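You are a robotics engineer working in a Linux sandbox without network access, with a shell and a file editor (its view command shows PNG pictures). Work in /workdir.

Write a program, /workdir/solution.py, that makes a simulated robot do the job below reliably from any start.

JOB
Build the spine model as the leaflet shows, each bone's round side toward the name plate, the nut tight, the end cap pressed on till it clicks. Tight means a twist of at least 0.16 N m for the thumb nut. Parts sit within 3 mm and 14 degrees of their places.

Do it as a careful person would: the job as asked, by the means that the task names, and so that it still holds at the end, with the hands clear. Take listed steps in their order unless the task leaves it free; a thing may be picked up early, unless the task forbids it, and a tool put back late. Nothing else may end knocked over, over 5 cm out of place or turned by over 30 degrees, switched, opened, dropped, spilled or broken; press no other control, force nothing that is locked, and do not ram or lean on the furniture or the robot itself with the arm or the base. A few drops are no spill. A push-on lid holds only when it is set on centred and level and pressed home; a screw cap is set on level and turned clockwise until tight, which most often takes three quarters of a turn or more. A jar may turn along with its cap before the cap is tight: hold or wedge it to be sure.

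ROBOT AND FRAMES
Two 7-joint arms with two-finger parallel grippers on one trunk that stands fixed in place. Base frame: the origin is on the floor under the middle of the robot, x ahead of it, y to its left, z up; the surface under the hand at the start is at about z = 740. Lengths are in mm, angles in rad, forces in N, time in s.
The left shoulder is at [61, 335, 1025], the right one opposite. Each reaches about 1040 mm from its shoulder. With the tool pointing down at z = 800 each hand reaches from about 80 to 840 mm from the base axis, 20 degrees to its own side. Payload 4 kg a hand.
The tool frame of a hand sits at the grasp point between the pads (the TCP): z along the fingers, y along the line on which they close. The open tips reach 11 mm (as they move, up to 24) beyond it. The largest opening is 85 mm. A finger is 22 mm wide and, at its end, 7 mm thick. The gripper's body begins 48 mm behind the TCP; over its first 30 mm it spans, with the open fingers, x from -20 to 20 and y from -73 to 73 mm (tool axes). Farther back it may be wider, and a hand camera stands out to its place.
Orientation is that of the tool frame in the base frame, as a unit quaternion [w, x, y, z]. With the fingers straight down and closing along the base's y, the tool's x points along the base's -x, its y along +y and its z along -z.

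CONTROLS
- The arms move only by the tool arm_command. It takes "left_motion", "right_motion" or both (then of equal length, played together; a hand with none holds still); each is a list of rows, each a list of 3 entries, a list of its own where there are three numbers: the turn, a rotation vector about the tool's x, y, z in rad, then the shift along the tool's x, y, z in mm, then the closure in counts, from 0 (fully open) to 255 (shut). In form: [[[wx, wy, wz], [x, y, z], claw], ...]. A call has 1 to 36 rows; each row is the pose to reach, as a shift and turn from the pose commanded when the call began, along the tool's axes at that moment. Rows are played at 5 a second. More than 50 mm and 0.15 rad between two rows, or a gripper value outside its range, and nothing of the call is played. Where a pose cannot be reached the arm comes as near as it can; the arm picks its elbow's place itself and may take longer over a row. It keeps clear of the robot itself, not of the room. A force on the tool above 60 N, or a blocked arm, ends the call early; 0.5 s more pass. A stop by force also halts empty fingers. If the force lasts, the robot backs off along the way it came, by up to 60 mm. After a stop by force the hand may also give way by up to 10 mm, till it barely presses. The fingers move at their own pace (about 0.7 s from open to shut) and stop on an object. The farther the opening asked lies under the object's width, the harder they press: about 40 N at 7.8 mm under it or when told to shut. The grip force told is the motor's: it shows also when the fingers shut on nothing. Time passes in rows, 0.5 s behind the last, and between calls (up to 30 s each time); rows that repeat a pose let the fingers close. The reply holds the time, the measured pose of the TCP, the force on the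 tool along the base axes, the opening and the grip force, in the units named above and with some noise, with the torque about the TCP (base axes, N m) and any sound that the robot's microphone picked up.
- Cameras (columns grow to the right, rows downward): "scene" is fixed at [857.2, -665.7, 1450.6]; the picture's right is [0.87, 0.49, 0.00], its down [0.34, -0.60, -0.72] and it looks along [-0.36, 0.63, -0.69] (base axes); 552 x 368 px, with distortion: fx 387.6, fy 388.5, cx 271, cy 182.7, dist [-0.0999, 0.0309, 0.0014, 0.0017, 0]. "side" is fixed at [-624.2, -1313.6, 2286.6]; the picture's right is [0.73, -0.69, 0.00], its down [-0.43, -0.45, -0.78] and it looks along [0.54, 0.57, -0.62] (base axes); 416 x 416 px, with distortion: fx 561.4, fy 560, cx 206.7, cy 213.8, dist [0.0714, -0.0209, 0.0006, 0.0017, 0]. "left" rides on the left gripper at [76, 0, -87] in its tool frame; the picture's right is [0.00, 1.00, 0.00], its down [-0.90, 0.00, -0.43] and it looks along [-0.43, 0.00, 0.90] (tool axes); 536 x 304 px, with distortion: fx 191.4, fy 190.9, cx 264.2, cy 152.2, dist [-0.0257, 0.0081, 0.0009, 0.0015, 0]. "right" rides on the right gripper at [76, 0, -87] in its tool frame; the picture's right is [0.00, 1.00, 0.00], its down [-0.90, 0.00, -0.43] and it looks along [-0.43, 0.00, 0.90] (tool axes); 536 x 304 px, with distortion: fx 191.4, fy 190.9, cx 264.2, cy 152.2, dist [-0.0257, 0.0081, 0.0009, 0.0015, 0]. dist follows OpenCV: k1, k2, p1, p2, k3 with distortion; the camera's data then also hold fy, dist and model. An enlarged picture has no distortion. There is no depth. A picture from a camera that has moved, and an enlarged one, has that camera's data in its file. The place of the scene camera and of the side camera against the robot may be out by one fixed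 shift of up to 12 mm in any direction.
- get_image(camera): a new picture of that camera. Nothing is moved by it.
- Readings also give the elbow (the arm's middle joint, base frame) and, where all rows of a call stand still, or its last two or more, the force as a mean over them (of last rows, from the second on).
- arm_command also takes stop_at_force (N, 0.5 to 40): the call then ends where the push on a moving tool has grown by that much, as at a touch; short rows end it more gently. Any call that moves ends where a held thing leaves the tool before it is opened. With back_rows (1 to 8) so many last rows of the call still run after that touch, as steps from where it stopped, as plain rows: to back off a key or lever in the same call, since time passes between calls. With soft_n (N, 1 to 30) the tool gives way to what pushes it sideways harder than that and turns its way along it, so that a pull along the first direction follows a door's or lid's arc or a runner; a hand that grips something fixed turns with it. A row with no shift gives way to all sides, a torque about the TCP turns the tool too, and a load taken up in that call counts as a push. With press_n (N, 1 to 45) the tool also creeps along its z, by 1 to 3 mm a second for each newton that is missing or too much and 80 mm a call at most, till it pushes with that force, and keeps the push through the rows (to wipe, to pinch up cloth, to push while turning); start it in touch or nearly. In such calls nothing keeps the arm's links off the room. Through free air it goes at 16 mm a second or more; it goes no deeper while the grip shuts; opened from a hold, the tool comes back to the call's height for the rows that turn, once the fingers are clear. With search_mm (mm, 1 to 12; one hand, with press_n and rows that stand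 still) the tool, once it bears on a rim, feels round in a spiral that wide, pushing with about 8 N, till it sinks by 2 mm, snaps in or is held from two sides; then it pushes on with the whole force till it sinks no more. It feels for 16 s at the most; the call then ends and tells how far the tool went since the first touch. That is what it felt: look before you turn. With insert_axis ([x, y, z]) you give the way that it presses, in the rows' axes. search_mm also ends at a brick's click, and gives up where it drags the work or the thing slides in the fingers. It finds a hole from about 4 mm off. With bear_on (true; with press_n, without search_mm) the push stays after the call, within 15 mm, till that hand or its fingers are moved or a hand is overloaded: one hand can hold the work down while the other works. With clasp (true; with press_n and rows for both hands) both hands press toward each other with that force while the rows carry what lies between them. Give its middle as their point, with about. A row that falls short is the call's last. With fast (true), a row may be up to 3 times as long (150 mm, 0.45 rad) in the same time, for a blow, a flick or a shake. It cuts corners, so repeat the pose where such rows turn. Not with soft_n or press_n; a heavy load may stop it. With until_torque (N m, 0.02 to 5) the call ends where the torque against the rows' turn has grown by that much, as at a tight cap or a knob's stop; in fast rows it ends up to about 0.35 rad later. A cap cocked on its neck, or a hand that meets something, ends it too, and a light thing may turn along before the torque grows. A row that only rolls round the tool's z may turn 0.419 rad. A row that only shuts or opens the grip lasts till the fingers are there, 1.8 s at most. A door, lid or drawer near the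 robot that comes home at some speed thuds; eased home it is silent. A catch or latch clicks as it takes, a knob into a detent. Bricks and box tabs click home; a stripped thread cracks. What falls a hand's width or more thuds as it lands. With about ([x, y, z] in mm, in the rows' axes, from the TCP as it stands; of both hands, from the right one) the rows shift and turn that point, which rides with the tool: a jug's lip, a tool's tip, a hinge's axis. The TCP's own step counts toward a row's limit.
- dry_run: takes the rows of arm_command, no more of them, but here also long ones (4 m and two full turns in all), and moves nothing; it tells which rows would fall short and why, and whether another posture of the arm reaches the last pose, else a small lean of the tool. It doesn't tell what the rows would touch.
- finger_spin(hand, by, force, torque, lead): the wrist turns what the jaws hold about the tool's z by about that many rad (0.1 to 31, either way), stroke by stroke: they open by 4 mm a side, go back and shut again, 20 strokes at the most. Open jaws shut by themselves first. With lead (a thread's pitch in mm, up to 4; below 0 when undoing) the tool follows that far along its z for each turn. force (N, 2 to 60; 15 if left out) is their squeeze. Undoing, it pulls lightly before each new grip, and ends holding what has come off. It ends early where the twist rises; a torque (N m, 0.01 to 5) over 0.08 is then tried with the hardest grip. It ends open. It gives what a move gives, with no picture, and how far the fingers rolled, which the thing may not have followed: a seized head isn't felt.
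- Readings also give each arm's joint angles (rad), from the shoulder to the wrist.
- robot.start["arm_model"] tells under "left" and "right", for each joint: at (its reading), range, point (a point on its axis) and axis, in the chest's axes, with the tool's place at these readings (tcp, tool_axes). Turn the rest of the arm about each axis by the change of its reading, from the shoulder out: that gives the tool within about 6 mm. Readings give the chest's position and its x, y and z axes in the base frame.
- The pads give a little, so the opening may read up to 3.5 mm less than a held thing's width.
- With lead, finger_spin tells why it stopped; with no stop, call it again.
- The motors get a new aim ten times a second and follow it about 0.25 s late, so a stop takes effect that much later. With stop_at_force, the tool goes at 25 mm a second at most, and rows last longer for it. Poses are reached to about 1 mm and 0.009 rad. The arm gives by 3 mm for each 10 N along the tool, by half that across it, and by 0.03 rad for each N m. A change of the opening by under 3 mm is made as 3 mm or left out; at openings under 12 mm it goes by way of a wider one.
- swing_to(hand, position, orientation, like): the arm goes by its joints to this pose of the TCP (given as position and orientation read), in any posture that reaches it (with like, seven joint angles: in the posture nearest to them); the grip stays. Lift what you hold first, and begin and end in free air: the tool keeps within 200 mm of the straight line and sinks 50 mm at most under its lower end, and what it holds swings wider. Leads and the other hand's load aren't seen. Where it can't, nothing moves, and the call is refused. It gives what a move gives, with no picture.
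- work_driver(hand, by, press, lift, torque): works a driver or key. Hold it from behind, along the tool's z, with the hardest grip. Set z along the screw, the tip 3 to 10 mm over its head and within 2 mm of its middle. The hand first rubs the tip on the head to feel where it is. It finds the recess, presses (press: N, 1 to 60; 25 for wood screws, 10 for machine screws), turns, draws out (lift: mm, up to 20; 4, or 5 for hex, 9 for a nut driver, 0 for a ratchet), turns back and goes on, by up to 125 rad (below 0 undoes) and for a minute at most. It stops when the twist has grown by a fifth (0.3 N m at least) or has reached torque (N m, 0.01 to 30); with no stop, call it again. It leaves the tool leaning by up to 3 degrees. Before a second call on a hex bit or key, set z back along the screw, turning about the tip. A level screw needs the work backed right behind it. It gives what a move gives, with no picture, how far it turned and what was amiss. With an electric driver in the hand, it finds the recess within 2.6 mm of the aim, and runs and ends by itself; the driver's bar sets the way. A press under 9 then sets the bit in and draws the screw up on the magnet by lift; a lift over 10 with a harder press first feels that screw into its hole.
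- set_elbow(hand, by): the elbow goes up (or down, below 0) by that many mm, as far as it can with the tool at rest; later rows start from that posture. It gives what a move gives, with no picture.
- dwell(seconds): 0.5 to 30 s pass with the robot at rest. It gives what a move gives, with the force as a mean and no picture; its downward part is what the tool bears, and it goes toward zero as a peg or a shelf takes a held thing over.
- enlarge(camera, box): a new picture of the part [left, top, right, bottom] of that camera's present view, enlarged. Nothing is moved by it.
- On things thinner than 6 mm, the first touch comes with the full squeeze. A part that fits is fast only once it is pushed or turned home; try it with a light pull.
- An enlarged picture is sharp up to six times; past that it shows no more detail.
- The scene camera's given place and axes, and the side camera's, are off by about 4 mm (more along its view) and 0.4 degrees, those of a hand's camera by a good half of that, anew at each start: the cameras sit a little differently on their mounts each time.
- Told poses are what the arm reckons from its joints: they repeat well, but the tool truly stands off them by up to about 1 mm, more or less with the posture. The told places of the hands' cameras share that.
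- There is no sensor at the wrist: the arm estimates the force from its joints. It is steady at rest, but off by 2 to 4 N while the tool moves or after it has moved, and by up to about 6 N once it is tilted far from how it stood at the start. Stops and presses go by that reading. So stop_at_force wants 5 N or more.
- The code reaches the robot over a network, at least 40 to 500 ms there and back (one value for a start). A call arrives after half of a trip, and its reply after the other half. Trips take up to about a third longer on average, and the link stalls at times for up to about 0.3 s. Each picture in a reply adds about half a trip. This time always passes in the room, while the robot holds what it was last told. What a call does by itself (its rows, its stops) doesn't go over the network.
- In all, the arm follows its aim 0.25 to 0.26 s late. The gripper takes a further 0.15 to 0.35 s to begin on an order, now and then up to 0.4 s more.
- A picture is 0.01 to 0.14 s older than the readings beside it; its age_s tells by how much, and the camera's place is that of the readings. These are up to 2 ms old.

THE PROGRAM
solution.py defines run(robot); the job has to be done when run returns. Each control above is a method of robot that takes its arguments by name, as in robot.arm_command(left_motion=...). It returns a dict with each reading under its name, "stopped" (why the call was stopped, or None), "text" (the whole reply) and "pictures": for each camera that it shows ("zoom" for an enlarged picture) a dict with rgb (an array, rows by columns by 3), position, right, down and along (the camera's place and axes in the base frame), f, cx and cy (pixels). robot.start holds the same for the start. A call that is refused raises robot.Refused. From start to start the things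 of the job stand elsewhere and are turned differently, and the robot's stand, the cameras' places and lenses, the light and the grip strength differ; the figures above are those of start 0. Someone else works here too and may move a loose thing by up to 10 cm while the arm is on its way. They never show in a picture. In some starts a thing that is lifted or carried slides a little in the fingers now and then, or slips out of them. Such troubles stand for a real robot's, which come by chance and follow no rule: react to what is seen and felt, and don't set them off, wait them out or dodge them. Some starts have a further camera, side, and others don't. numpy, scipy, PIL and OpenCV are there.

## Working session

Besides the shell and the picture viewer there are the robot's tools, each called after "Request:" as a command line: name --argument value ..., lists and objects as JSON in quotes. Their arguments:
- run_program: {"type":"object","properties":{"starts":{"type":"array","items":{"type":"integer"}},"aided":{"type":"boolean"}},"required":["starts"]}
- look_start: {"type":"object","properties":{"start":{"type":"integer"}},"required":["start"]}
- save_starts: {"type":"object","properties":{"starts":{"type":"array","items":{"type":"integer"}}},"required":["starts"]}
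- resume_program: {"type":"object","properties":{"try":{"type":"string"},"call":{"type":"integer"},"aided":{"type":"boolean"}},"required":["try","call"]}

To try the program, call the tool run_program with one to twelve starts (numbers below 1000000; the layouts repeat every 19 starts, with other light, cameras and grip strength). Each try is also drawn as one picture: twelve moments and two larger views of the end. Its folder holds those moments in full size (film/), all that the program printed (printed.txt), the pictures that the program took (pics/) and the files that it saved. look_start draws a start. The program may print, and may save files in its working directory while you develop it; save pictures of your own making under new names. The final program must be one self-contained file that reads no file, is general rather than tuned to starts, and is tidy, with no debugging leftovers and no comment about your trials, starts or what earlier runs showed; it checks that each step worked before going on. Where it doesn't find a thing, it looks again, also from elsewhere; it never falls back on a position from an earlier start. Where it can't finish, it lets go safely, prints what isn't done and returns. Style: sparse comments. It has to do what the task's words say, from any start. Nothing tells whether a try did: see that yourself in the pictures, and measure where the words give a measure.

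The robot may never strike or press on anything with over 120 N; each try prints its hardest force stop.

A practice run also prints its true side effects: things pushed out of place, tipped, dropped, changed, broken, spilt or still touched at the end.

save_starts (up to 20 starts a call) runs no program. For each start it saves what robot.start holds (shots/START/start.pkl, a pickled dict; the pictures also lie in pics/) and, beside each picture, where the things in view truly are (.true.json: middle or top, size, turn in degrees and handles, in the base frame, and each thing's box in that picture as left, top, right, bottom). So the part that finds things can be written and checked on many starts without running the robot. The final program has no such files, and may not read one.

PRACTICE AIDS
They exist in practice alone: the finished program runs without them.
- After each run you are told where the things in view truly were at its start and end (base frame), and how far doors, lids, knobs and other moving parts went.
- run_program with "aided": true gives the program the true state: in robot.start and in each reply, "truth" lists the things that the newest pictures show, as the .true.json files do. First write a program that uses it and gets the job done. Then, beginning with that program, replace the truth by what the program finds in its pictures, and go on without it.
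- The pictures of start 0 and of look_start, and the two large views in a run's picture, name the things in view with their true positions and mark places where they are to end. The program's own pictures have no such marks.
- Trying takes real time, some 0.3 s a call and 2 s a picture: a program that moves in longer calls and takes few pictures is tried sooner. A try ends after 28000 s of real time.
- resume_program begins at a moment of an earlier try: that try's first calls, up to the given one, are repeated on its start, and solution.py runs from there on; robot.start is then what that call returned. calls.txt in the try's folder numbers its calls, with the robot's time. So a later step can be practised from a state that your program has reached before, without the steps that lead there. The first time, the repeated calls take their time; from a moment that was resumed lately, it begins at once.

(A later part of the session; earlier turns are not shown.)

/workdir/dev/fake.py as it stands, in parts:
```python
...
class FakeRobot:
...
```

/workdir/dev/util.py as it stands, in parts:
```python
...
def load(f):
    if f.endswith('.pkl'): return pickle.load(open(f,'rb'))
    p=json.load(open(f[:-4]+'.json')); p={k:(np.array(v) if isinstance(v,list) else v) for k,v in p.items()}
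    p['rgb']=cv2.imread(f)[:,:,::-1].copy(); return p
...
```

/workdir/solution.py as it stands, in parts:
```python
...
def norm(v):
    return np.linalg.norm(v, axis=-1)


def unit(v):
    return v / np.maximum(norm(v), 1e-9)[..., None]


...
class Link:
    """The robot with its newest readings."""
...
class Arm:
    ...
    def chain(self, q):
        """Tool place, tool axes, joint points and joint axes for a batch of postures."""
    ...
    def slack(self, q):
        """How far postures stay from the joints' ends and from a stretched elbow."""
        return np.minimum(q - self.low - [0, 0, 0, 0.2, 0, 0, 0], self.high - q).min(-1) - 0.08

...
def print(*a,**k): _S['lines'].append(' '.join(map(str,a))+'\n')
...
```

```bash
cd /workdir && cat src/g_grip.py src/h_job.py
```

```text
# ---------------------------------------------------------------- grips
# A grip is the tool's pose in the part's frame. The rod has to pass the hand, so most grips are slanted.

Grip = namedtuple("Grip", "tool width cost")
Plan = namedtuple("Plan", "cost arm thing grip posture aside")
PITCHES = np.radians([-15, 0, 15, 30, 45, 52, 58])
PLAY, SQUEEZE = 10.0, 8.0


def grips(shape, pose):
    found = []
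    up = UP if lean_of(pose) < 0.9 else pose[2, :3]
    for hold in shape.holds:
        across = yawed(hold.azimuth)[:, 1]
        askew = abs(pose[2, :3] @ across)
        if askew > 0.5:
            continue
        ahead = unit(np.cross(across, up))
        for pitch in PITCHES if hold.slants else PITCHES[:3]:
            R = np.array([ahead, across, np.cross(ahead, across)]).T @ slant(0, pitch)
            for share in (1, 0.6):
                depth, sin = share * hold.depth, abs(np.sin(pitch))
                from_edge = min(11, depth / (2 * sin + 1e-6))
                from_tip = (depth - from_edge * sin) / np.cos(pitch)
                tcp = hold.middle + R @ [np.sign(pitch) * (11 - from_edge), 0, from_tip - tip_reach(hold.width)]
                cost = abs(pitch - 0.3) + 2 * askew + 3 * (1 - share) + hold.cost
                found.append(Grip(frame(tcp, R), hold.width, cost))
    return found


def above(T):
    """The pose from which the fingers come down beside the part."""
    across = T[:3, 1]
    return shifted(T, 60 * unit(UP - across[2] * across))


def ahead_of(T):
    return unit((T[:3, 0] + T[:3, 2]) * [1, 1, 0])


def picking_way(T):
    return [above(T), T, T]


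def picking_hands(width):
    return [hand_spheres(w) for w in (width + PLAY, width + PLAY, width)]


def threading_way(T, drop, radius):
    """Two places to look at the rod from, the way down along it to T, and the way off."""
    over, ahead = shifted(T, (drop + 12) * UP), ahead_of(T)
    views = [shifted(over, side * np.cross(UP, ahead) - (radius + 25) * ahead) for side in (50, -50)]
    return [*views, over, shifted(T, drop / 2 * UP), T, T, T @ frame([0, 0, -55])]


def threading_hands(width):
    return [hand_spheres(width)] * 5 + [hand_spheres(width + PLAY)] * 2


class Chooser:
    """Chooses the hand and the grip for a part, and where to lay it if it has to be taken anew."""

    def __init__(self, planner, scene):
        self.planner, self.scene = planner, scene

    def threading(self, arm, thing, grip):
        """The cost, the way and the first posture for putting a part that is held so on the rod."""
        shape, seat, drop = thing.shape, self.scene.seat(thing.shape), self.scene.drop(thing.shape)
        ways = [threading_way(seat @ turn @ grip.tool, drop, shape.radius) for turn in turns(shape.turns)]
        costs, postures = self.planner.reach(arm, ways, self.scene.prisms(thing), threading_hands(grip.width))
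        best = np.argmin(costs)
        return costs[best] + 3 * max(0, -ways[best][0][2, 0]), ways[best], postures[best]

    def viewing(self, plan):
        """Two places near the grip to look at the part from, the first posture and the opening."""
        T, prisms = plan.thing.pose @ plan.grip.tool, self.scene.prisms(plan.thing)
        across, ahead, here = T[:3, 1], ahead_of(T), np.zeros(3)
        pairs = [(28 * across, -28 * across), (50 * across, here), (-50 * across, here),
                 (-45 * ahead, here), (45 * ahead, here), (here, here)]
        ways = [[shifted(above(T), d) for d in pair] + picking_way(T) for pair in pairs]
        options = []
        for extra, width in ((0, OPEN), (0.7, plan.grip.width + PLAY)):
            hands = [hand_spheres(width)] * 2 + picking_hands(plan.grip.width)
            costs, postures = self.planner.reach(plan.arm, ways, prisms, hands)
            costs += extra + np.array([0, 0.6, 0.6, 0.9, 0.9, 4])
            options += [(cost, way[:2], posture, width) for cost, way, posture in zip(costs, ways, postures)]
        return min(options, key=lambda option: option[0])[1:]

    def pickings(self, thing, pose, offered, arms):
        """Plans for taking the part from this pose with one of these grips, the best first."""
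        plans, prisms = [], self.scene.prisms(thing)
        for width in {grip.width for grip in offered}:
            alike = [grip for grip in offered if grip.width == width]
            ways = [picking_way(pose @ grip.tool) for grip in alike]
            for arm in arms:
                costs, postures = self.planner.reach(arm, ways, prisms, picking_hands(width))
                costs += RANDOM.uniform(0, 1.5 * thing.failures, len(costs))
                plans += [Plan(cost + grip.cost, arm, thing, grip, posture, None)
                          for cost, grip, posture in zip(costs, alike, postures) if np.isfinite(cost)]
        return sorted(plans, key=lambda plan: plan.cost)

    def direct(self, thing, pose, arms):
        """The best plan that takes the part from this pose straight to the rod, if there is one."""
        seat, prisms, best = self.scene.seat(thing.shape), self.scene.prisms(thing), None

        def passes_rod(grip):
            poses = seat @ np.array(turns(min(thing.shape.turns, 4))) @ grip.tool
            return grip.tool[2, 2] < -0.4 and hand_room(poses, hand_spheres(grip.width), prisms).min(1).max() > LEAST_ROOM

        plans = self.pickings(thing, pose, list(filter(passes_rod, grips(thing.shape, pose))), arms)
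        for tried, plan in enumerate(plans[:40]):
            if best and (tried > 8 or plan.cost + 0.8 > best.cost):
                break
            cost = plan.cost + 0.5 * self.threading(plan.arm, thing, plan.grip)[0]
            if cost < (best.cost if best else np.inf):
                best = plan._replace(cost=cost)
        return best

    def laying(self, arm, thing, grip, poses):
        """The costs and first postures for laying the part down in these poses."""
        ways = [picking_way(pose @ grip.tool) for pose in poses]
        return self.planner.reach(arm, ways, self.scene.prisms(thing), picking_hands(grip.width))

    def laying_place(self, arm, thing, grip, wished):
        """The wished pose or, failing that, any other in which the part can be laid down, and the posture."""
        leans = (0, np.pi / 2, np.pi) if lean_of(thing.pose) > 1 else (0,)
        choices = [[frame(spot) @ turn @ thing.shape.resting(rot([0, lean, 0])) for turn in turns(12)]
                   for lean in leans for spot in self.scene.free_spots(thing)[:8]]
        for poses in choices if wished is None else [[wished]] + choices:
            costs, postures = self.laying(arm, thing, grip, poses)
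            if np.isfinite(costs.min()):
                return poses[np.argmin(costs)], postures[np.argmin(costs)]
        raise Trouble(f"there is no place to lay the {thing.shape.name} down")

    def by_regrip(self, thing, arms):
        """A plan that lays the part down where and how it is easier to take."""
        shape = thing.shape
        plans = self.pickings(thing, thing.pose, grips(shape, thing.pose), arms)
        spots = self.scene.free_spots(thing)[:8]
        for lean in (0, np.pi / 2) if lean_of(thing.pose) > 1 else (0,):
            for spot in spots if plans else []:
                poses = [frame(spot) @ turn @ shape.resting(rot([0, lean, 0])) for turn in turns(12)]
                options = []
                for plan in plans[:6] + plans[6::len(plans) // 10 + 1]:
                    costs, postures = self.laying(plan.arm, thing, plan.grip, poses)
                    costs += 0.4 * np.abs(postures - plan.posture).max(1)
                    options += [(plan.cost + cost, k, plan) for k, cost in enumerate(costs) if np.isfinite(cost)]
                tested = set()
                for cost, k, plan in sorted(options, key=lambda option: option[0]):
                    if k not in tested and self.direct(thing, poses[k], self.planner.arms):
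                        return plan._replace(cost=cost, aside=poses[k])
                    tested.add(k)
        return None

    def only_to_look(self, thing, arms):
        """A plan with a grip in the air, which brings a hand near enough for a good look."""
        poses = [frame(thing.middle + 40 * UP, slant(k * np.pi / 4, pitch)) for k in range(8) for pitch in (0.3, 0.7)]
        plans = self.pickings(thing, thing.pose, [Grip(inv(thing.pose) @ T, 50.0, 0) for T in poses], arms)
        return plans[0] if plans else None

    def choose(self, things, arms, roughly=False):
        ways = [lambda thing, arms: self.direct(thing, thing.pose, arms), self.by_regrip] + [self.only_to_look] * roughly
        for make in ways:
            plans = list(filter(None, (make(thing, arms) for thing in things)))
            if plans:
                return min(plans, key=lambda plan: plan.cost + plan.thing.failures + lean_of(plan.thing.pose))
        raise Trouble(f"no hand can take the {things[0].shape.name} from where it lies")


# ---------------------------------------------------------------- the job

SURVEY_Z, TOUCH, TWIST, PATIENCE = 1105.0, 7.0, 0.25, 12
DOWNWARD = slant(np.pi, 0)


class Job:
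    def __init__(self, robot):
        self.link = Link(robot)
        self.arms = [Arm(self.link, name) for name in ("left", "right")]
        self.planner, self.scene = Planner(self.arms), Scene()
        self.chooser = Chooser(self.planner, self.scene)
        self.held, self.surveys, self.informed = None, 0, False
        self.tight = self.clicked = False

    def travel(self, arm, posture, T):
        self.rest(self.planner.other(arm))
        self.planner.travel(arm, posture, T, self.scene.prisms())

    def rest(self, arm):
        if np.abs(arm.joints - arm.resting).max() > 0.05:
            self.planner.travel(arm, arm.resting, None, self.scene.prisms())

    def enter(self, options, width):
        """Of the options (arm, ways, their costs), goes to the start of the best way."""
        found = []
        for arm, ways, extras in options:
            costs, postures = self.planner.reach(arm, ways, self.scene.prisms(), [hand_spheres(width)] * len(ways[0]))
            found += [(cost, arm, way, posture) for cost, way, posture in zip(costs + extras, ways, postures)]
        cost, arm, way, posture = min(found, key=lambda option: option[0])
        if not np.isfinite(cost):
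            raise Trouble("the place is out of reach")
        self.travel(arm, posture, way[0])
        arm.set_width(width)
        arm.go(way[0])
        return arm, way

    def survey(self):
        """Looks over the whole table with both hands, each time from somewhat other places."""
        wide, near = [], []
        shift = RANDOM.uniform([-80, -70, 0], [0, 70, 0]) * (self.surveys > 0)
        self.surveys += 1
        for arm, y in zip(self.arms, (190, -320)):
            for x in (615, 400):
                self.enter([(arm, [[frame(shift + [x, y, SURVEY_Z], DOWNWARD)]], 0)], OPEN)
                arm.calibrate()
                wide.append(arm.look([680, 0.8 * y, TABLE_Z], 520))
                near += [arm.look([x + dx, y + dy, TABLE_Z], 240) for dx in (-65, 120) for dy in (-150, 150)]
            self.enter([(arm, [[frame([330, 340 * arm.side, SURVEY_Z], DOWNWARD)]], 0)], OPEN)
            arm.resting = arm.joints
        self.scene.find_stand(wide, near)
        self.scene.find_parts(near)
        self.informed = True

    def inspect(self, plan):
        arm, thing = plan.arm, plan.thing
        views, posture, width = self.chooser.viewing(plan)
        self.travel(arm, posture, views[0])
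        arm.set_width(width)
        shots = []
        for view in views:
            arm.go(view)
            shots.append(arm.look(thing.middle, 2 * thing.shape.radius + 45))
        if not self.scene.measure(thing, shots):
            self.informed = False
            raise Trouble(f"the {thing.shape.name} is not where it was seen")

    def fetch(self, shape):
        things = [thing for thing in self.scene.loose if thing.shape is shape]
        if not things:
            self.informed = False
            raise Trouble(f"the {shape.name} is not to be seen")
        plan = self.chooser.choose(things, self.arms, roughly=True)
        try:
            self.inspect(plan)
            self.pick(self.chooser.choose([plan.thing], self.arms))
        except Trouble:
            plan.thing.failures += 1
            raise

    def pick(self, plan):
        arm, thing, grip = plan.arm, plan.thing, plan.grip
        shape, T = thing.shape, thing.pose @ grip.tool
        arm.set_width(grip.width + PLAY)
        self.travel(arm, plan.posture, above(T))
        try:
            arm.feel(T, TOUCH + 1, 10)
            if apart(arm.pose, T)[0] > 2.5:
                raise Trouble(f"the fingers met something beside the {shape.name}")
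            seen = fit([arm.look(thing.middle, 2 * shape.radius + 25)], shape, thing.pose, [2, 2, 0.5, 0, 0, 0.04])
            if seen.score < 0.2 or apart(seen.pose, thing.pose)[0] > 4:
                raise Trouble(f"the {shape.name} is not between the fingers")
            arm.set_width(grip.width - SQUEEZE)
            if not arm.holds(grip.width):
                raise Trouble(f"the fingers did not close properly on the {shape.name}")
        except Trouble:
            arm.set_width(grip.width + PLAY)
            arm.go(above(T))
            raise
        self.held, self.misses = plan, 0
        self.scene.loose.remove(thing)
        arm.load = np.c_[apply(inv(grip.tool), shape.balls[:, :3]), shape.balls[:, 3]]
        arm.go(above(T), 25)

    def let_go(self):
        arm, grip = self.held.arm, self.held.grip
        self.held, arm.load = None, arm.load[:0]
        arm.set_width(grip.width + PLAY)

    def lay_down(self):
        _, arm, thing, grip, _, aside = self.held
        pose, posture = self.chooser.laying_place(arm, thing, grip, aside)
        T = pose @ grip.tool
        self.travel(arm, posture, above(T))
        arm.feel(shifted(T, -3 * UP), TOUCH, 13)
        thing.pose = pose
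        self.scene.loose.append(thing)
        self.let_go()
        arm.go(above(T))

    def find_rod(self, arm, views):
        scene = self.scene
        if self.tight:
            mark, pose = NUT, shifted(scene.stand, scene.stack_height * UP)
        else:
            mark, pose = rod_shape(ROD_LENGTH - scene.stack_height), scene.tip
        shots = []
        for view in views:
            arm.go(view)
            shots.append(arm.look(pose[:3, 3] - 10 * UP, 70))
        rod = fit(shots, mark, pose, [2.5, 2.5, 0.6, 0, 0, 0])
        if rod.score < 0.15:
            self.informed = False
            raise Trouble("the rod is not where it was seen")
        scene.stand = shifted(scene.stand, (rod.pose - pose)[:3, 3] * [1, 1, 0])

    def in_hand(self, arm, shape, tool):
        """The grip as it really is."""
        pose = arm.pose @ inv(tool)
        shots = [arm.look(apply(pose, shape.middle), 2 * shape.radius + 25)]
        firm = fit(shots, shape, pose, [1.5, 1.5, 0.5, 0, 0, 0.05 * (shape.turns < 3)])
        free = fit(shots, shape, pose, [3, 3, 2, 0.12, 0.12, 0.08 * (shape.turns < 3)])
        found = free if free.snug > firm.snug + 0.08 else firm
        if found.score < 0.2:
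            raise Trouble(f"the {shape.name} does not sit in the fingers as it should")
        return inv(found.pose) @ arm.pose

    def lower(self, arm, seated, drop):
        """Slides the part down the rod; drop is how far over its seat it meets the tip."""
        def height():
            return arm.pose[2, 3] - seated[2, 3]

        arm.go(shifted(seated, (drop + 4) * UP))
        if drop > 25:
            arm.move(shifted(seated, (drop - 10) * UP), 2, stop_at_force=TOUCH - 1)
        if drop <= 25 or height() < drop - 4:
            for wiggle in (0, 0.05, -0.05):
                aim = frame(seated[:3, 3], yawed(wiggle) @ seated[:3, :3])
                arm.feel(shifted(aim, -4 * UP), TOUCH + 60 * abs(wiggle), 11)
                if height() < 4 or not arm.holds(self.held.grip.width):
                    break
                arm.go(shifted(aim, (height() + 3) * UP))
        return height() < 4

    def mount(self):
        _, arm, thing, grip, _, _ = self.held
        shape, scene = thing.shape, self.scene
        self.misses += 1
        cost, way, posture = self.chooser.threading(arm, thing, grip)
        if not np.isfinite(cost):
            raise Trouble(f"the {shape.name} cannot go on the rod as it is held")
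        self.travel(arm, posture, way[0])
        self.find_rod(arm, way[:2])
        seat = frame(scene.seat(shape)[:3, 3], (way[4] @ inv(grip.tool))[:3, :3])
        tool = self.in_hand(arm, shape, grip.tool)
        seated, drop = seat @ tool, scene.drop(shape)
        over = shifted(seated, (drop + 12) * UP)
        arm.go(over)
        self.link.heard = ""
        felt = self.lower(arm, seated, drop)
        if not felt and arm.holds(grip.width):
            arm.go(over, 15)
            raise Trouble(f"the {shape.name} did not go down the rod")
        felt = felt and arm.holds(grip.width)
        self.let_go()
        arm.go(arm.aim @ frame([0, 0, -55]))
        arm.go(seated @ frame([0, 0, -55]))
        seen = fit([arm.look(apply(seat, shape.middle), 2 * shape.radius + 35)], shape, seat, [1, 1, 1, 0, 0, 0.04])
        if not felt and seen.score < SURE:
            self.informed = False
            raise Trouble(f"the {shape.name} is not on the rod")
        scene.stack.append(shape)

    def tighten(self):
        scene, options = self.scene, []
        home = shifted(scene.stand, scene.stack_height * UP)
        centre = home[:3, 3] + (tip_reach(NUT.holds[0].width) - NUT.height - 1) * UP
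        for arm in self.arms:
            back = unit((arm.points[1] - centre) * [1, 1, 0])
            ways = [[frame(centre + d, turn[:3, :3] @ DOWNWARD) for d in (55 * back + 30 * UP, 20 * back + 22 * UP, 0)]
                    for turn in turns(12)]
            options.append((arm, ways, 0))
        arm, way = self.enter(options, OPEN)

        def measure(poses):
            shots = []
            for pose in poses:
                arm.go(frame(pose[:3, 3], plumb(arm.aim)))
                if pose is not way[1]:
                    shots.append(arm.look(home[:3, 3], 60))
            nut = fit(shots, NUT, [home, scene.seat(NUT)], [2, 2, 2, 0, 0, 0])
            if nut.score < SURE:
                raise Trouble("the thumb nut is not to be seen on the rod")
            return nut.pose[:3, 3]

        centre[:2] = measure(way)[:2]
        stopped = None
        for _ in range(5):
            arm.go(frame(centre, plumb(arm.aim)))
            stopped = arm.spin(4 * np.pi, TWIST)
            if stopped:
                break
        arm.set_width(OPEN)
        gap = measure(way[::-1])[2] - home[2, 3]
        if "twist" not in str(stopped) or gap > 2.5:
            raise Trouble("the thumb nut is not tight yet")
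        self.tight = True

    def press_cap(self):
        top = self.scene.seat(CAP)[:3, 3]
        leans = np.repeat([0, 0.1, 0.2, 0.3], 12)
        poses = [frame(top, slant(k * np.pi / 6, lean)) @ frame([0, 0, -tip_reach(0)]) for k, lean in enumerate(leans)]
        ways = [[shifted(T, 20 * UP), shifted(T, 6 * UP)] for T in poses]
        arm, way = self.enter([(arm, ways, 15 * leans) for arm in self.arms], 0)
        try:
            if not arm.move(shifted(way[1], -10 * UP), 2, stop_at_force=TOUCH - 1):
                raise Trouble("the end cap is not to be felt")
            for force in (15, 25, 35, 45):
                arm.press(force)
                if "snap" in self.link.heard or "click" in self.link.heard:
                    self.clicked = True
                    return
            raise Trouble("the end cap did not click")
        finally:
            arm.aim = arm.pose
            arm.go(way[0])

    def step(self):
        stack = self.scene.stack
        if self.held and not self.held.arm.holds(self.held.grip.width):
            print(f"The {self.held.thing.shape.name} slipped out of the fingers.")
            self.let_go()
            self.informed = False
        elif self.held and self.held.aside is None and self.informed and self.misses < 3:
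            self.mount()
        elif self.held:
            self.lay_down()
        elif not self.informed:
            self.survey()
        elif NUT in stack and not self.tight:
            self.tighten()
        elif CAP in stack:
            self.press_cap()
        else:
            self.fetch(ORDER[len(stack)])

    def build(self):
        for arm in self.arms:
            arm.move(shifted(arm.pose, max(0, SURVEY_Z - arm.pose[2, 3]) * UP))
            arm.resting = arm.joints
        steps, done = 0, 0
        while not self.clicked and steps < 3 * PATIENCE:
            try:
                self.step()
            except Trouble as why:
                print(f"Trouble: {why}.")
            steps, done = steps + 1 if done == len(self.scene.stack) else 0, len(self.scene.stack)

    def finish(self):
        for action in (lambda: self.held and self.lay_down(), *(lambda a=arm: self.rest(a) for arm in self.arms)):
            try:
                action()
            except Trouble as why:
                print(f"Trouble: {why}.")
        left = [shape.name for shape in ORDER[len(self.scene.stack):]]
        if left:
            print("Not on the rod:", ", ".join(left))
        if not self.tight:
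            print("The thumb nut is not tight.")
        print("The spine model is built." if self.clicked else "The end cap has not clicked.")


def run(robot):
    job = Job(robot)
    job.build()
    job.finish()
```

```bash
cd /workdir && cat dev/log.py dev/ev.sh dev/replay.py dev/fake.py dev/t2.py dev/ed.py dev/py dev/lib.py; nproc; free -g; ls runs; ls runs/020_start9
```

```text
# ---- development log
import pickle as _pk, time as _time, os as _os, traceback as _tb
_LOG={'shots':[],'fits':[],'events':[]}; _S={'lines':[]}
_print=print
def print(*a,**k): _S['lines'].append(' '.join(map(str,a))+'\n')
def _say(*a):
    print(f"[{_S['job'].link.now['t']:.0f}|{_S['n']}]",*a,flush=True)
def _r(v,k=1): return '('+' '.join(f'{x+0:g}' for x in np.round(np.asarray(v,float).ravel(),k))+')'
class _Robot:
    def __init__(s,r): s._r=r; s.start=r.start; s.Refused=r.Refused
    def __getattr__(s,name):
        def call(**k):
            _S['n']+=1
            try: out=getattr(s._r,name)(**k)
            except s.Refused as e:
                n=_S['job'].link.now; _LOG['events'].append(('refused',name,k,{x:n[x] for x in n if 'joint' in x},str(e))); raise
            if name=='swing_to':
                n=_S['job'].link.now; _LOG['events'].append(('swung',name,k,{x:n[x] for x in n if 'joint' in x},out[k['hand']+'_joint angles'],out['t']-n['t']))
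            _S['reply']=out
            if name!='enlarge':
                if out.get('stopped') and 'as much as was asked' not in out['stopped']: _say('STOP',name,out['stopped'][:150])
                if out.get('heard'): _say('HEARD',out['heard'])
                if name=='finger_spin': _say('spin',out.get('fingers rolled'),out[k['hand']+'_position'])
            return out
        return call
_shot_init=Shot.__init__
def _init(s,picture,eye,distance):
    _shot_init(s,picture,eye,distance); s.id=len(_LOG['shots'])
    _LOG['shots'].append(dict(n=_S['n'],pic={k:v for k,v in picture.items() if k!='rgb'},eye=eye,dist=distance,truth=_S['reply'].get('truth')))
Shot.__init__=_init
_fit=fit
def fit(shots,shape,seeds,spread,tries=1500):
    r=_fit(shots,shape,seeds,spread,tries); who=__import__('sys')._getframe(1).f_code.co_name
    if who not in('sightings',):
        s0=np.reshape(seeds,(-1,4,4))[0]
        _LOG['fits'].append(dict(who=who,shots=[s.id for s in shots],shape=shape.name,seeds=np.array(seeds) if np.size(seeds)<200 else s0,spread=spread,pose=r.pose,score=r.score,snug=r.snug,stack=len(_S['job'].scene.stack)))
        if who!='find_stand' or shape is not STAND: _say(f"  {who[:9]} {shape.name[:6]} {r.score:.2f}/{r.snug:.2f} d",_r((r.pose-s0)[:3,3]),_r(np.degrees(rotvec(r.pose[:3,:3]@s0[:3,:3].T)),0),'#',shots[0].id)
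    return r
def _wrap(cls,name,before=None,after=None):
    f=getattr(cls,name)
    def g(s,*a,**k):
        if before: before(s,*a)
        r=f(s,*a,**k)
        if after: after(s,r,*a)
        return r
    setattr(cls,name,g)
def _pick(s,p): _say('PICK',p.thing.shape.name,p.arm.name,'pitch',round(np.degrees(np.arccos(-p.grip.tool[2,2]))),'w',round(p.grip.width,1),'at',_r(p.thing.middle),'lean',round(np.degrees(lean_of(p.thing.pose))),'ASIDE' if p.aside is not None else '')
_wrap(Job,'pick',_pick,lambda s,r,p:_say('  held',p.arm.width,p.arm.read('gripper_force')))
_wrap(Job,'lower',None,lambda s,r,arm,seated,drop,*a:_say('  lowered',r,_r((arm.pose-seated)[:3,3]),'F',_r(arm.read('contact_force')),'w',arm.width,'rod',_r(s.scene.stand[:2,3])))
_wrap(Job,'survey',None,lambda s,r:_say('SURVEY stand',_r(s.scene.stand[:3,3]),_r(np.degrees(yaw_of(s.scene.stand))),' '.join(t.shape.name[:3]+_r(t.middle[:2],0) for t in s.scene.loose)))
def _feel(s,r,T,*a):
    if r: _say('  touch',_r((s.pose-T)[:3,3]),_r(s.read('contact_force')))
_wrap(Arm,'feel',None,_feel)
_ji=Job.__init__
def _jinit(s,robot): _S['job']=s; _ji(s,robot)
Job.__init__=_jinit
_run=run
def run(robot):
    _S['n']=0; t0=_time.process_time(); _LOG['truth']=robot.start.get('truth')
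    try: _run(_Robot(robot))
    except Exception: print(_tb.format_exc()); _print(_tb.format_exc()[-600:])
    finally:
        _LOG['end']=_S['reply'].get('truth'); _pk.dump(_LOG,open('log.pk','wb')); open('log.txt','w').write(''.join(_S['lines']))
        _print('calls',_S['n'],'cpu',round(_time.process_time()-t0),'troubles',sum('Trouble' in l for l in _S['lines']),'|',_S['lines'][-1][:200])
#!/bin/bash
# events of a try, without routine fits
grep -vE "^\[[0-9|]+\]   (calib|<listc|measure|pick|held|find_|in_hand|mount|touch|lowered True)" /workdir/runs/$1*/log.txt | cut -c1-${2:-130} | uniq -c | sed 's/^ *1 //; s/-tipped vertebra//'
from lib import *
import pickle,json,os
from data import grid
class Run:
    def __init__(s,pre):
        s.dir=sorted(glob.glob(f'/workdir/runs/{pre}*'))[-1]; s.log=pickle.load(open(s.dir+'/log.pk','rb'))
        s.files=sorted(glob.glob(s.dir+'/pics/*_zoom.png'),key=lambda f:int(os.path.basename(f).split('_')[0]))
    def rgb(s,i): return cv2.imread(s.files[i])[:,:,::-1].copy()
    def shot(s,i):
        d=s.log['shots'][i]; sh=Shot(dict(d['pic'],rgb=s.rgb(i)),d['eye'],d['dist']); sh.rgb=s.rgb(i); sh.id=i; return sh
    def shape(s,f):
        return rod_shape(ROD_LENGTH-sum(x.height for x in ORDER[:f['stack']])) if f['shape']=='rod' else {x.name:x for x in ORDER+[STAND,BOARD,LEAFLET,PADS]}[f['shape']]
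    def pics(s,f,pose=None):
        return [cv2.resize(draw(sh,sh.rgb,s.shape(f),f['pose'] if pose is None else pose),(536,304)) for sh in map(s.shot,f['shots'][:2])]
from lib import *
import pickle,json
class FakeRobot:
    class Refused(Exception): pass
    def __init__(s,n): s.start=pickle.load(open(f'/workdir/shots/{n}/start.pkl','rb'))
def truth(n):
    T={}
    for f in glob.glob(f'/workdir/shots/{n}/pics/*.true.json'):
        for t in json.load(open(f))['things']: T[(t['name'],tuple(t['centre']))]=t
    return list(T.values())
def true_scene(n):
    T=truth(n); sc=Scene(); st=[t for t in T if 'stand' in t['name']][0]
    sc.stand=frame([st['centre'][0]-8,st['centre'][1],762.5]); sc.board=sc.stand@frame([58,0,-13.5])
    x,y,w={0:(253,258,.5),2:(263,255,-5.1),1:(252,225,-4.1),10:(238,318,-1.7),13:(243,290,-2.8),18:(254,275,-1.3),8:(252,262,3.8),9:(257,252,-5.7),6:(240,265,2.8)}.get(n,(242,270,0))
    sc.leaflet=sc.stand@frame([x,y,-22.5],yawed(np.radians(w)))
    for t in T:
        if t is st: continue
        s=shape_of(t['name']); P=truth_pose(t)
        if t['tilt']:
            c=np.array(t['centre']); best=None
            if t['tilt']>80: R=rot([0,np.pi/2,0]); R=yawed(np.radians(t['yaw']-90))@R; P=frame([*c[:2],740])@s.resting(R)
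            else:
                for a in np.arange(24)*np.pi/12:
                    R=rot(np.radians(t['tilt'])*np.array([np.cos(a),np.sin(a),0]))@P[:3,:3]
                    Q=frame(c-R@(s.middle+[0,0,2.5*(s in VERTEBRAE)]),R)
                    pts=apply(Q,np.vstack([[x+r*np.cos(w)+k*aa,y+r*np.sin(w)+k*b,-s.height] for x,y,aa,b,r,top in s.blocks[:1] for w in np.arange(12)*np.pi/6 for k in (-1,1)]))
                    pen=np.maximum(sc.level(pts)-pts[:,2],0).sum()
                    if best is None or pen<best[0]: best=(pen,Q)
                P=best[1]
        sc.loose.append(Thing(s,P))
    return sc
from fake import *
import sys,time
for n in map(int,sys.argv[1:]):
    link=Link(FakeRobot(n)); arms=[Arm(link,'left'),Arm(link,'right')]; pl=Planner(arms); sc=true_scene(n); ch=Chooser(pl,sc)
    def put(a,q): link.now[a.name+'_joint angles']=q
    for a in arms:
        c,q=pl.reach(a,[[frame([330,a.side*340,1100],slant(np.pi,0))]],sc.prisms(),[hand_spheres(85)]); put(a,q[0]); a.resting=q[0]
    out=[];T0=time.time();legs=[]
    def route(a,q):
        t=time.time()
        try: r=pl.route(a,q,sc.prisms()); legs.append(len(r)); time.time()-t>1.5 and out.append(f'<{time.time()-t:.0f}s>')
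        except Trouble as e: out.append('NOROUTE')
        put(a,q)
    for s in ORDER:
        for k in range(3):
            t0=time.time()
            try: p=ch.choose([t for t in sc.loose if t.shape is s],arms)
            except Trouble as e: out.append('FAIL '+s.name); sc.loose.remove([t for t in sc.loose if t.shape is s][0]); break
            a=p.arm; o=pl.other(a)
            if np.abs(o.joints-o.resting).max()>.01: route(o,o.resting)
            vs,q,w=ch.viewing(p); route(a,q)
            if w<85 or norm(vs[0][:3,3]-vs[1][:3,3])<5: out.append(f'[v{w:.0f},{norm(vs[0][:3,3]-vs[1][:3,3]):.0f}]')
            out.append(f"{s.name[:3]}{a.name[0].upper()}{np.degrees(np.arccos(-p.grip.tool[2,2])):.0f}"+('*' if p.aside is not None else '')+(f'({time.time()-t0:.0f}s)' if time.time()-t0>3 else ''))
            if p.aside is not None: p.thing.pose=p.aside; continue
            sc.loose.remove(p.thing); a.load=np.c_[apply(inv(p.grip.tool),s.balls[:,:3]),s.balls[:,3]]
            c,way,q=ch.threading(a,p.thing,p.grip); route(a,q); a.load=np.zeros((0,4))
            for T in way: q=a.solve(T,q[None],6)[0][0]
            put(a,q); break
        sc.stack.append(s)
    print(n,' '.join(out),f'{time.time()-T0:.0f}s',''.join(map(str,legs)),flush=True)
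def sub(p,a,b,n=None):
    p=p if '/' in p else [f for f in __import__('glob').glob(f'/workdir/src/{p}_*.py')][0]
    s=open(p).read(); assert a in s,(p,a); assert n or s.count(a)==1,('many',p,a); open(p,'w').write(s.replace(a,b))
#!/bin/bash
PYTHONPATH=$PYTHONPATH:/workdir/dev:/workdir exec python3 "$@"
import glob,numpy as np
for f in sorted(glob.glob('/workdir/src/*.py')): exec(compile(open(f).read(),f,'exec'))
def draw(shot,rgb,shape,pose,k=1,col=(0,0,255),im=None,L=.4):
    if im is None: im=cv2.resize(rgb[:,:,::-1],None,fx=k,fy=k,interpolation=cv2.INTER_CUBIC)
    r,a,w=(v[0] for v in shot.edges(shape,pose[None])); t=unit(np.cross(a,r))
    def px(r): c=r@shot.axes.T; return np.clip(((shot.centre+shot.f*c[:,:2]/c[:,2:]+.5)*k-.5)*16,-1e6,1e6).astype(int)
    for u,v,ww in zip(px(r-L*t),px(r+L*t),w):
        if ww>.1: cv2.line(im,tuple(map(int,u)),tuple(map(int,v)),col,1,cv2.LINE_AA,4)
    return im
def shape_of(n):
    for s in ORDER+[STAND]:
        if s.name in n: return s
def truth_pose(t):
    s=shape_of(t['name']); R=yawed(np.radians(t['yaw']+90)); off=9 if s is SACRUM else 24 if s in VERTEBRAE else 8 if s is STAND else 0
    z=t['centre'][2]+s.height/2-(2.5 if s in VERTEBRAE else 0) if t['tilt'] else t['foot_top_z'][0]+s.height
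    return frame(np.array([*t['centre'][:2],z])-off*R[:,0],R)
2
               total        used        free      shared  buff/cache   available
Mem:               3           0           3           0           0           3
Swap:              0           0           0
002_start0
003_start0
004_start0
005_start0
006_start0
007_start8
007_start9
008_start0
008_start2
009_start1
009_start10
009_start13
009_start14
009_start18
009_start27
009_start28
009_start6
010_start0
011_start0
012_start0
013_start0
014_start0
015_start15
016_start15
017_start15
018_start15
019_start0
020_start0
020_start18
020_start8
020_start9
calls.txt
film
film.png
log.pk
log.txt
pics
printed.txt
solution.py
```

```bash
cd /workdir && dev/ev.sh 020_start9 170; echo; dev/ev.sh 020_start18 170
```

```text
[27|37] SURVEY stand (553.3 -36.1 763) (-0.8) red(734 150) yel(674 -329) blu(539 216) pur(676 260) dis(431 -367) sac(677 -188) dis(572 -278) dis(560 -460) dis(531 -166) d
[55|43] PICK sacrum right pitch 45 w 29.6 at (677.2 -186.7 778.7) lean 0 
[65|50] STOP arm_command stopped in row 3 (right hand): the held thing left the tool; the commanded pose is now the measured one
Trouble: the right hand was stopped (stopped in row 3 (right hand): the held thing left the tool; the commanded pose is now the measured one).
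The sacrum slipped out of the fingers.
[111|91] SURVEY stand (552.1 -35.5 763) (0.1) blu(539 216) red(733 151) yel(673 -329) pur(676 260) dis(559 -460) dis(429 -368) dis(571 -278) dis(531 -165) dis(391 -258) s
[140|98] PICK sacrum left pitch 45 w 29.6 at (684.4 -230.4 778.7) lean 0 
[192|129] PICK disc right pitch 52 w 47.0 at (571.8 -277.1 753.5) lean 0 
[206|138] STOP swing_to stopped (right hand): the held thing left the tool; the commanded pose is now the measured one
[206|138] HEARD thud
Trouble: the right arm did not arrive (stopped (right hand): the held thing left the tool; the commanded pose is now the measured one).
The disc slipped out of the fingers.
[249|178] SURVEY stand (552.7 -37.1 763) (-1.8) red(734 151) blu(540 216) yel(672 -330) pur(677 260) dis(430 -369) dis(530 -166) dis(558 -461) dis(391 -259) dis(615 -195)
[274|184] PICK disc right pitch 52 w 47.0 at (530.5 -163.7 753.5) lean 0 
[340|221] PICK red right pitch 52 w 50.8 at (735.1 151.7 761.5) lean 0 
Trouble: swing_to was refused: it found no way there; nothing moved.
[390|254] PICK disc right pitch 52 w 34.0 at (395.8 -98.2 744.5) lean 0 
[399|261] STOP arm_command stopped in row 3 (right hand): the held thing left the tool; the commanded pose is now the measured one
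Trouble: the right hand was stopped (stopped in row 3 (right hand): the held thing left the tool; the commanded pose is now the measured one).
The disc slipped out of the fingers.
[438|300] SURVEY stand (551.9 -37.8 763) (-1.3) blu(540 216) yel(673 -330) pur(677 260) dis(615 -195) dis(430 -369) dis(558 -461) dis(392 -259) dis(397 -83) thu(744 -141)
[458|305] PICK disc right pitch 52 w 34.0 at (392.1 -257 744.5) lean 0 
[499|334] PICK yellow right pitch 15 w 48.6 at (672.2 -328.1 761.5) lean 0 ASIDE
[539|356] PICK yellow right pitch 52 w 48.6 at (673.2 -329 761.5) lean 0 
[589|387] PICK disc right pitch 52 w 34.0 at (617.1 -192.4 753.5) lean 0 
[640|421] PICK green right pitch 30 w 46.4 at (426 57 752.5) lean 0 
Trouble: the right hand cannot get there.
Trouble: the rod is not where it was seen.
[732|494] SURVEY stand (496.9 3.4 763) (-11.7) gre(390 81) blu(539 216) pur(676 260) dis(429 -369) dis(558 -461) dis(396 -84) thu(744 -141) ste(700 -29) end(642 -58)
[755|501] PICK green right pitch 45 w 46.4 at (390.8 83.5 752.5) lean 0 
[798|531] PICK disc right pitch 30 w 47.0 at (558.3 -459.3 744.5) lean 0 
[849|565] PICK blue right pitch 30 w 43.6 at (540.5 218.3 760.4) lean 1 
      3 Trouble: swing_to was refused: it found no way there; nothing moved.
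[883|589] PICK blue right pitch 30 w 43.6 at (539.9 205.4 761.5) lean 0 
      3 Trouble: swing_to was refused: it found no way there; nothing moved.
[916|612] PICK blue right pitch 30 w 43.6 at (540.1 205.9 761.5) lean 0 
      3 Trouble: swing_to was refused: it found no way there; nothing moved.
[948|635] PICK blue right pitch 30 w 43.6 at (540.1 205.9 761.5) lean 0 
      3 Trouble: swing_to was refused: it found no way there; nothing moved.
[979|657] PICK blue right pitch 30 w 43.6 at (540.1 205.6 761.5) lean 0 
      3 Trouble: swing_to was refused: it found no way there; nothing moved.
[1011|680] PICK blue right pitch 30 w 43.6 at (540.8 205.5 760.2) lean 1 
      3 Trouble: swing_to was refused: it found no way there; nothing moved.
[1044|703] PICK blue right pitch 30 w 43.6 at (539.7 205.3 761.5) lean 0 
      3 Trouble: swing_to was refused: it found no way there; nothing moved.
[1076|726] PICK blue right pitch 30 w 43.6 at (540.2 206.4 760.7) lean 0 
Not on the rod: blue, disc, purple-tipped vertebra, disc, steel collar, thumb nut, end cap
The thumb nut is not tight.
The end cap has not clicked.

[42|40] SURVEY stand (602.7 -81.7 763) (1) gre(496 74) pur(696 191) blu(474 -66) red(748 43) dis(544 -299) yel(719 -409) dis(450 -314) dis(614 -217) dis(547 -383) sac(726
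[72|47] PICK sacrum left pitch 45 w 29.6 at (726.4 -237.1 778.7) lean 0 
[126|78] PICK disc left pitch 52 w 47.0 at (454.7 -174 745.2) lean 1 
[186|113] PICK red left pitch 52 w 50.8 at (747.9 41.6 760.6) lean 0 
[242|146] PICK disc left pitch 52 w 47.0 at (547.3 -383.5 753.5) lean 0 
[304|181] PICK yellow right pitch 52 w 48.6 at (720.5 -410.1 761.5) lean 0 
[359|213] PICK disc right pitch 52 w 47.0 at (615.5 -218.3 753.5) lean 0 
[413|245] PICK green right pitch 30 w 46.4 at (494.4 75.1 756.4) lean 18 
Trouble: no hand can take the disc from where it lies.
[469|281] PICK disc right pitch 30 w 47.0 at (451.2 -314.1 744.5) lean 0 
[518|313] PICK blue right pitch 30 w 43.6 at (473.8 -65.7 755.8) lean 6 
[565|344] PICK disc right pitch 30 w 47.0 at (545.6 -299.9 753.5) lean 0 
[628|379] PICK purple left pitch 15 w 40.4 at (696.3 191 761.5) lean 0 
[685|414] PICK disc right pitch 15 w 34.0 at (551.9 -488.5 744.5) lean 0 
[728|445] PICK steel collar right pitch 30 w 22 at (726.1 -119.7 753.5) lean 0 
[772|477] PICK thumb nut right pitch 30 w 29.5 at (807.3 -194.8 755.5) lean 0 
[814|511] spin 12.566 [601.9, -83.2, 1032.6]
[875|513] spin 12.566 [601.8, -83.2, 1032.9]
[936|515] spin 12.566 [601.9, -83.3, 1031.8]
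[996|517] STOP finger_spin the twist at the wrist rose to the torque asked for
[996|517] spin 0.035 [602.0, -82.7, 1033.5]
[1038|532] PICK end cap left pitch 30 w 14 at (720.2 -78.1 757) lean 0 
[1089|563] HEARD snap
The spine model is built.
```

View /workdir/runs/020_start9/film.png

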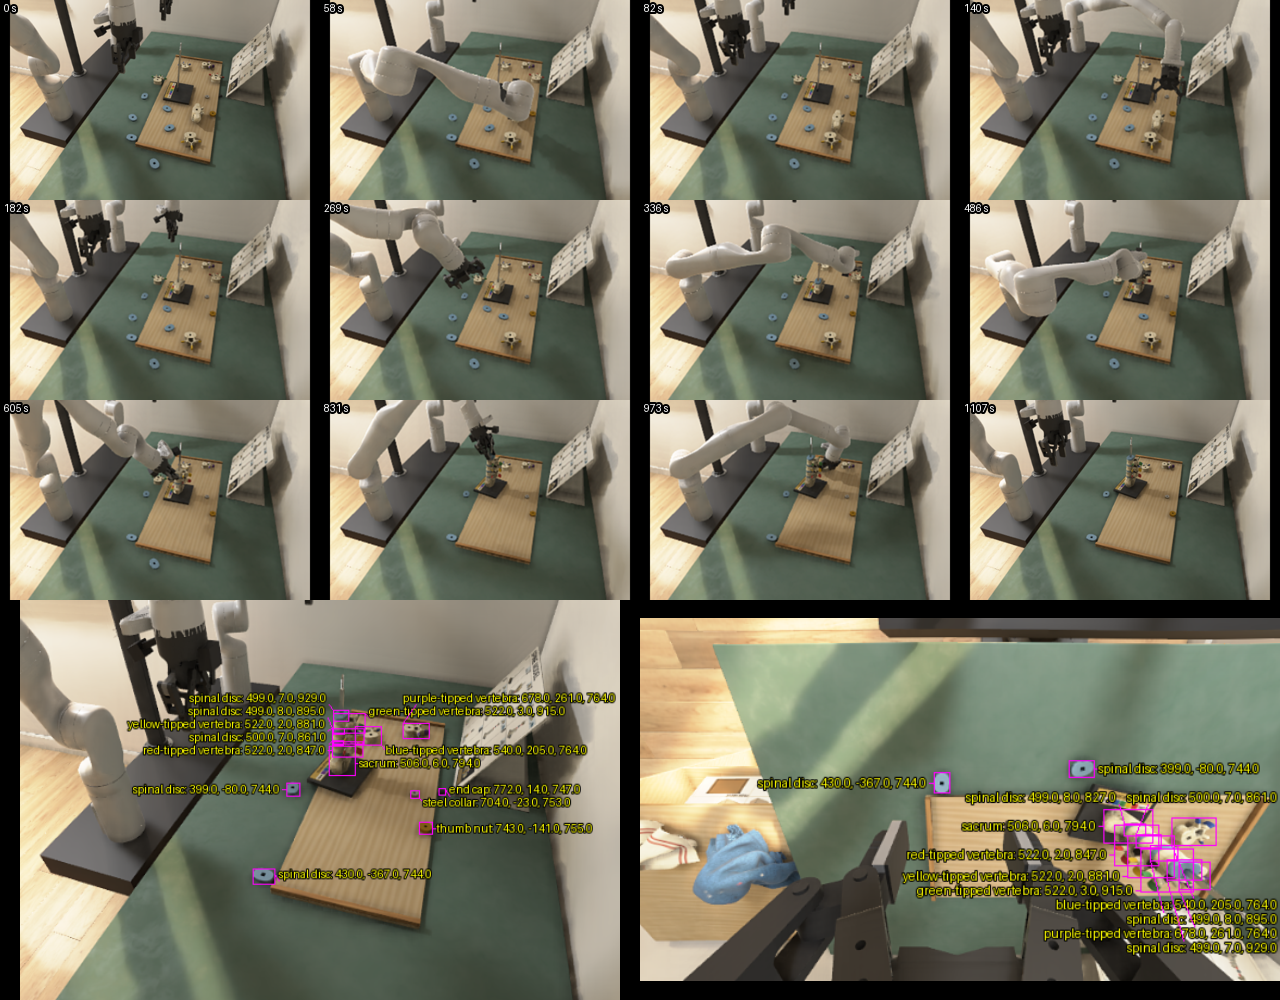

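```bash
cd /workdir && awk '/\[589\|/,/\[755\|/' runs/020_start9/log.txt | cut -c1-150; sed -n '412,452p' runs/020_start9/calls.txt | cut -c1-220; cat runs/020_start9/printed.txt | cut -c1-600
```

```text
[589|387]   measure disc 0.93/0.90 d (1.6 2.2 0.8) (-1 -1 1) # 129
[589|387]   measure disc 0.93/0.88 d (0.1 0 0) (0 0 0) # 129
[589|387] PICK disc right pitch 52 w 34.0 at (617.1 -192.4 753.5) lean 0 
[597|392]   pick disc 0.89/0.72 d (-0.3 0.3 0.1) (0 0 0) # 131
[600|394]   held 33.6 28.3
[612|402]   find_rod rod 0.53/0.70 d (-0.1 0.5 -0.2) (0 0 0) # 132
[612|403]   in_hand disc 0.67/0.81 d (-0.1 -0.7 0.1) (0 0 0) # 134
[612|403]   in_hand disc 0.67/0.82 d (-0.1 -0.8 0.3) (1 0 0) # 134
[624|408]   lowered True (0.1 0.3 0) F (-1.9 -0.7 7) w 33.6 rod (552.4 -32.7)
[630|413]   mount disc 0.46/0.73 d (-0.1 0 0.2) (0 0 0) # 135
[640|421]   measure green- 0.75/0.80 d (-0.3 1.8 -0.8) (1 0 0) # 136
[640|421]   measure green- 0.75/0.79 d (0 -0.1 0) (0 0 0) # 136
[640|421] PICK green-tipped vertebra right pitch 30 w 46.4 at (426 57 752.5) lean 0 
[648|426]   pick green- 0.64/0.80 d (0.2 0.2 -0.1) (0 0 0) # 138
[652|428]   held 46.8 35.2
[664|435]   find_rod rod 0.54/0.69 d (0.5 0.4 -0.1) (0 0 0) # 139
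[664|436]   in_hand green- 0.62/0.71 d (-0.1 0.1 -0.1) (0 0 0) # 141
[664|436]   in_hand green- 0.62/0.69 d (-0.1 0.2 -0.2) (-1 1 0) # 141
[670|440]   touch (0.1 -0.1 97.3) (1.8 0.1 0)
Trouble: the right hand cannot get there.
[677|448]   find_rod rod 0.04/0.22 d (-8.3 5.8 0) (0 0 0) # 142
Trouble: the rod is not where it was seen.
[687|452]   touch (0.7 0.2 3.6) (0 -0.4 0.7)
[732|494] SURVEY stand (496.9 3.4 763) (-11.7) gre(390 81) blu(539 216) pur(676 260) dis(429 -369) dis(558 -461) dis(396 -84) thu(744 -141) ste(700 -2
[755|501]   measure green- 0.72/0.79 d (0.9 2.2 0.7) (0 -1 0) # 164
412 629.6 s enlarge
413 631.5 s swing_to
414 633.4 s swing_to
415 636.5 s swing_to
416 638.3 s arm_command
417 639.0 s arm_command
418 639.1 s enlarge
419 640.1 s arm_command
420 640.1 s enlarge
421 642.4 s arm_command
422 643.4 s swing_to
423 645.9 s arm_command
424 647.9 s arm_command
425 647.9 s enlarge
426 650.4 s arm_command
427 651.5 s arm_command
428 655.5 s swing_to
429 659.1 s swing_to
430 661.4 s swing_to
431 662.1 s arm_command
432 662.2 s enlarge
433 663.5 s arm_command
434 663.6 s enlarge
435 663.8 s enlarge
436 665.0 s arm_command
437 665.7 s arm_command
438 667.9 s arm_command
439 670.2 s arm_command
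440 671.0 s arm_command
441 671.7 s arm_command
442 673.2 s arm_command
443 674.6 s swing_to
444 676.1 s arm_command
445 676.2 s enlarge
446 677.4 s arm_command
447 677.5 s enlarge
448 679.8 s swing_to
449 681.7 s swing_to
450 684.2 s arm_command
451 687.0 s arm_command
452 688.5 s arm_command
calls 742 cpu 116 troubles 27 | The end cap has not clicked.
```

```bash
cd /workdir && cat > dev/t4.py <<'E'
from fake import *
import sys
np.set_printoptions(precision=2,suppress=True,linewidth=200)
for pre in sys.argv[1:]:
    d=sorted(glob.glob(f'/workdir/runs/{pre}*'))[-1]; n=int(d.split('start')[-1]); log=pickle.load(open(d+'/log.pk','rb'))
    link=Link(FakeRobot(n)); arms={k:Arm(link,k) for k in('left','right')}
    seen=set(); ok=[]
    for e in log['events']:
        if e[1]!='swing_to': continue
        k=e[2]; a=arms[k['hand']]; q0=np.array(e[3][k['hand']+'_joint angles']); q1=np.array(k['like'])
        q=np.linspace(q0,q1,30); p=a.chain(q)[0]; u=unit(p[-1]-p[0]); dev=norm(np.cross(p-p[0],u)).max(); sink=min(p[0,2],p[-1,2])-p[:,2].min()
        if e[0]=='refused':
            key=tuple(np.round(q1,1))
            if key in seen: continue
            seen.add(key); print(pre,k['hand'][0],q0,q1,'p',p[-1].round(),f'dev {dev:.0f} sink {sink:.0f} slack {a.slack(q1):.2f}')
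        else: ok.append((q0[5],q1[5],np.abs(np.array(e[4])-q1).max()))
    ok=np.array(ok); print(len(ok),'ok; sign changes',(ok[:,0]*ok[:,1]<0).sum(),'small end',(np.abs(ok[:,1])<.3).sum(), 'small start',(np.abs(ok[:,0])<.3).sum())
print(arms['right'].low,arms['right'].high)
E
dev/py dev/t4.py 020_start0 020_start9 020_start8 020_start18
cat > /tmp/probe.py <<'E'
import numpy as np
def run(robot):
    s=robot.start
    print(s['text'][:1200])
    for i in range(3):
        from scipy.spatial.transform import Rotation as R
        q=s['right_orientation']; M=R.from_quat(np.roll(q,-1)).as_matrix()
        s=robot.arm_command(right_motion=[[[0,0,0],(M.T@[0,0,3]).tolist(),141]])
        print(s['text'][:900])
E
cp /tmp/probe.py solution.py
```

```text
020_start0 r [ 0.56  1.   -0.53  0.82 -0.76  0.39  1.24] [ 0.82  0.69 -0.31  1.26 -1.41 -0.29  1.3 ] p [ 564.  344. 1140.] dev 36 sink 0 slack 0.95
020_start0 r [ 0.56  1.   -0.53  0.82 -0.76  0.39  1.24] [ 0.72  0.71 -0.47  1.26 -1.34 -0.35  1.27] p [ 574.  337. 1147.] dev 35 sink 0 slack 0.94
020_start0 r [ 0.43  0.88 -0.28  1.   -0.93  0.26  1.4 ] [ 0.59  0.43 -0.03  1.31 -1.44 -0.34  1.32] p [ 756.   29. 1317.] dev 33 sink 0 slack 0.99
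020_start0 r [ 0.43  0.88 -0.28  1.   -0.93  0.26  1.4 ] [ 0.74  0.63 -0.22  1.35 -1.47 -0.37  1.37] p [ 648.  230. 1128.] dev 29 sink 0 slack 1.04
020_start0 r [ 0.55  0.78 -0.25  1.02 -1.08  0.44  1.32] [ 0.79  0.58 -0.2   1.36 -1.54 -0.28  1.33] p [ 596.  270. 1157.] dev 20 sink 0 slack 1.05
020_start0 r [ 0.55  0.76 -0.23  1.07 -1.09  0.41  1.32] [ 0.81  0.57 -0.17  1.39 -1.58 -0.29  1.35] p [ 597.  257. 1146.] dev 19 sink 0 slack 1.06
020_start0 r [ 0.73  0.77 -0.15  1.27 -1.31 -0.03  1.34] [ 1.05  0.38 -0.15  1.7  -2.   -0.99  1.34] p [ 476.   66. 1072.] dev 23 sink 0 slack 0.75
020_start0 r [ 0.73  0.77 -0.15  1.27 -1.31 -0.03  1.34] [ 0.93  1.2  -0.18  0.91 -1.84 -0.9   1.38] p [660. 227. 833.] dev 44 sink 0 slack 0.60
51 ok; sign changes 2 small end 2 small start 2
020_start9 r [ 0.55  0.84 -0.42  1.24 -0.98 -0.03  1.22] [ 0.95  0.32 -0.21  1.8  -1.97 -0.99  1.29] p [ 478.   19. 1072.] dev 32 sink 0 slack 0.65
020_start9 r [ 0.55  0.91 -0.46  1.03 -0.88  0.22  1.43] [ 0.63  0.71 -0.54  1.17 -1.6  -0.59  1.48] p [ 648.  258. 1158.] dev 46 sink 0 slack 0.86
020_start9 r [ 0.67  0.93 -0.2   0.91 -1.08  0.41  1.64] [ 0.85  0.69 -0.15  1.12 -1.82 -0.43  1.65] p [ 652.  277. 1174.] dev 49 sink 0 slack 0.80
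020_start9 r [ 0.67  0.93 -0.2   0.91 -1.08  0.41  1.64] [ 0.84  0.69 -0.16  1.12 -1.82 -0.43  1.66] p [ 652.  277. 1173.] dev 49 sink 0 slack 0.80
020_start9 r [ 0.72  0.92 -0.05  0.92 -1.2   0.42  1.67] [ 0.87  0.68 -0.08  1.12 -1.89 -0.42  1.67] p [ 662.  263. 1171.] dev 48 sink 0 slack 0.81
175 ok; sign changes 8 small end 9 small start 10
181 ok; sign changes 13 small end 13 small start 13
126 ok; sign changes 15 small end 15 small start 16
[-3.05 -2.2  -3.05  0.03 -3.05 -2.04 -3.05] [3.05 2.2  3.05 2.53 3.05 2.04 3.05]
```

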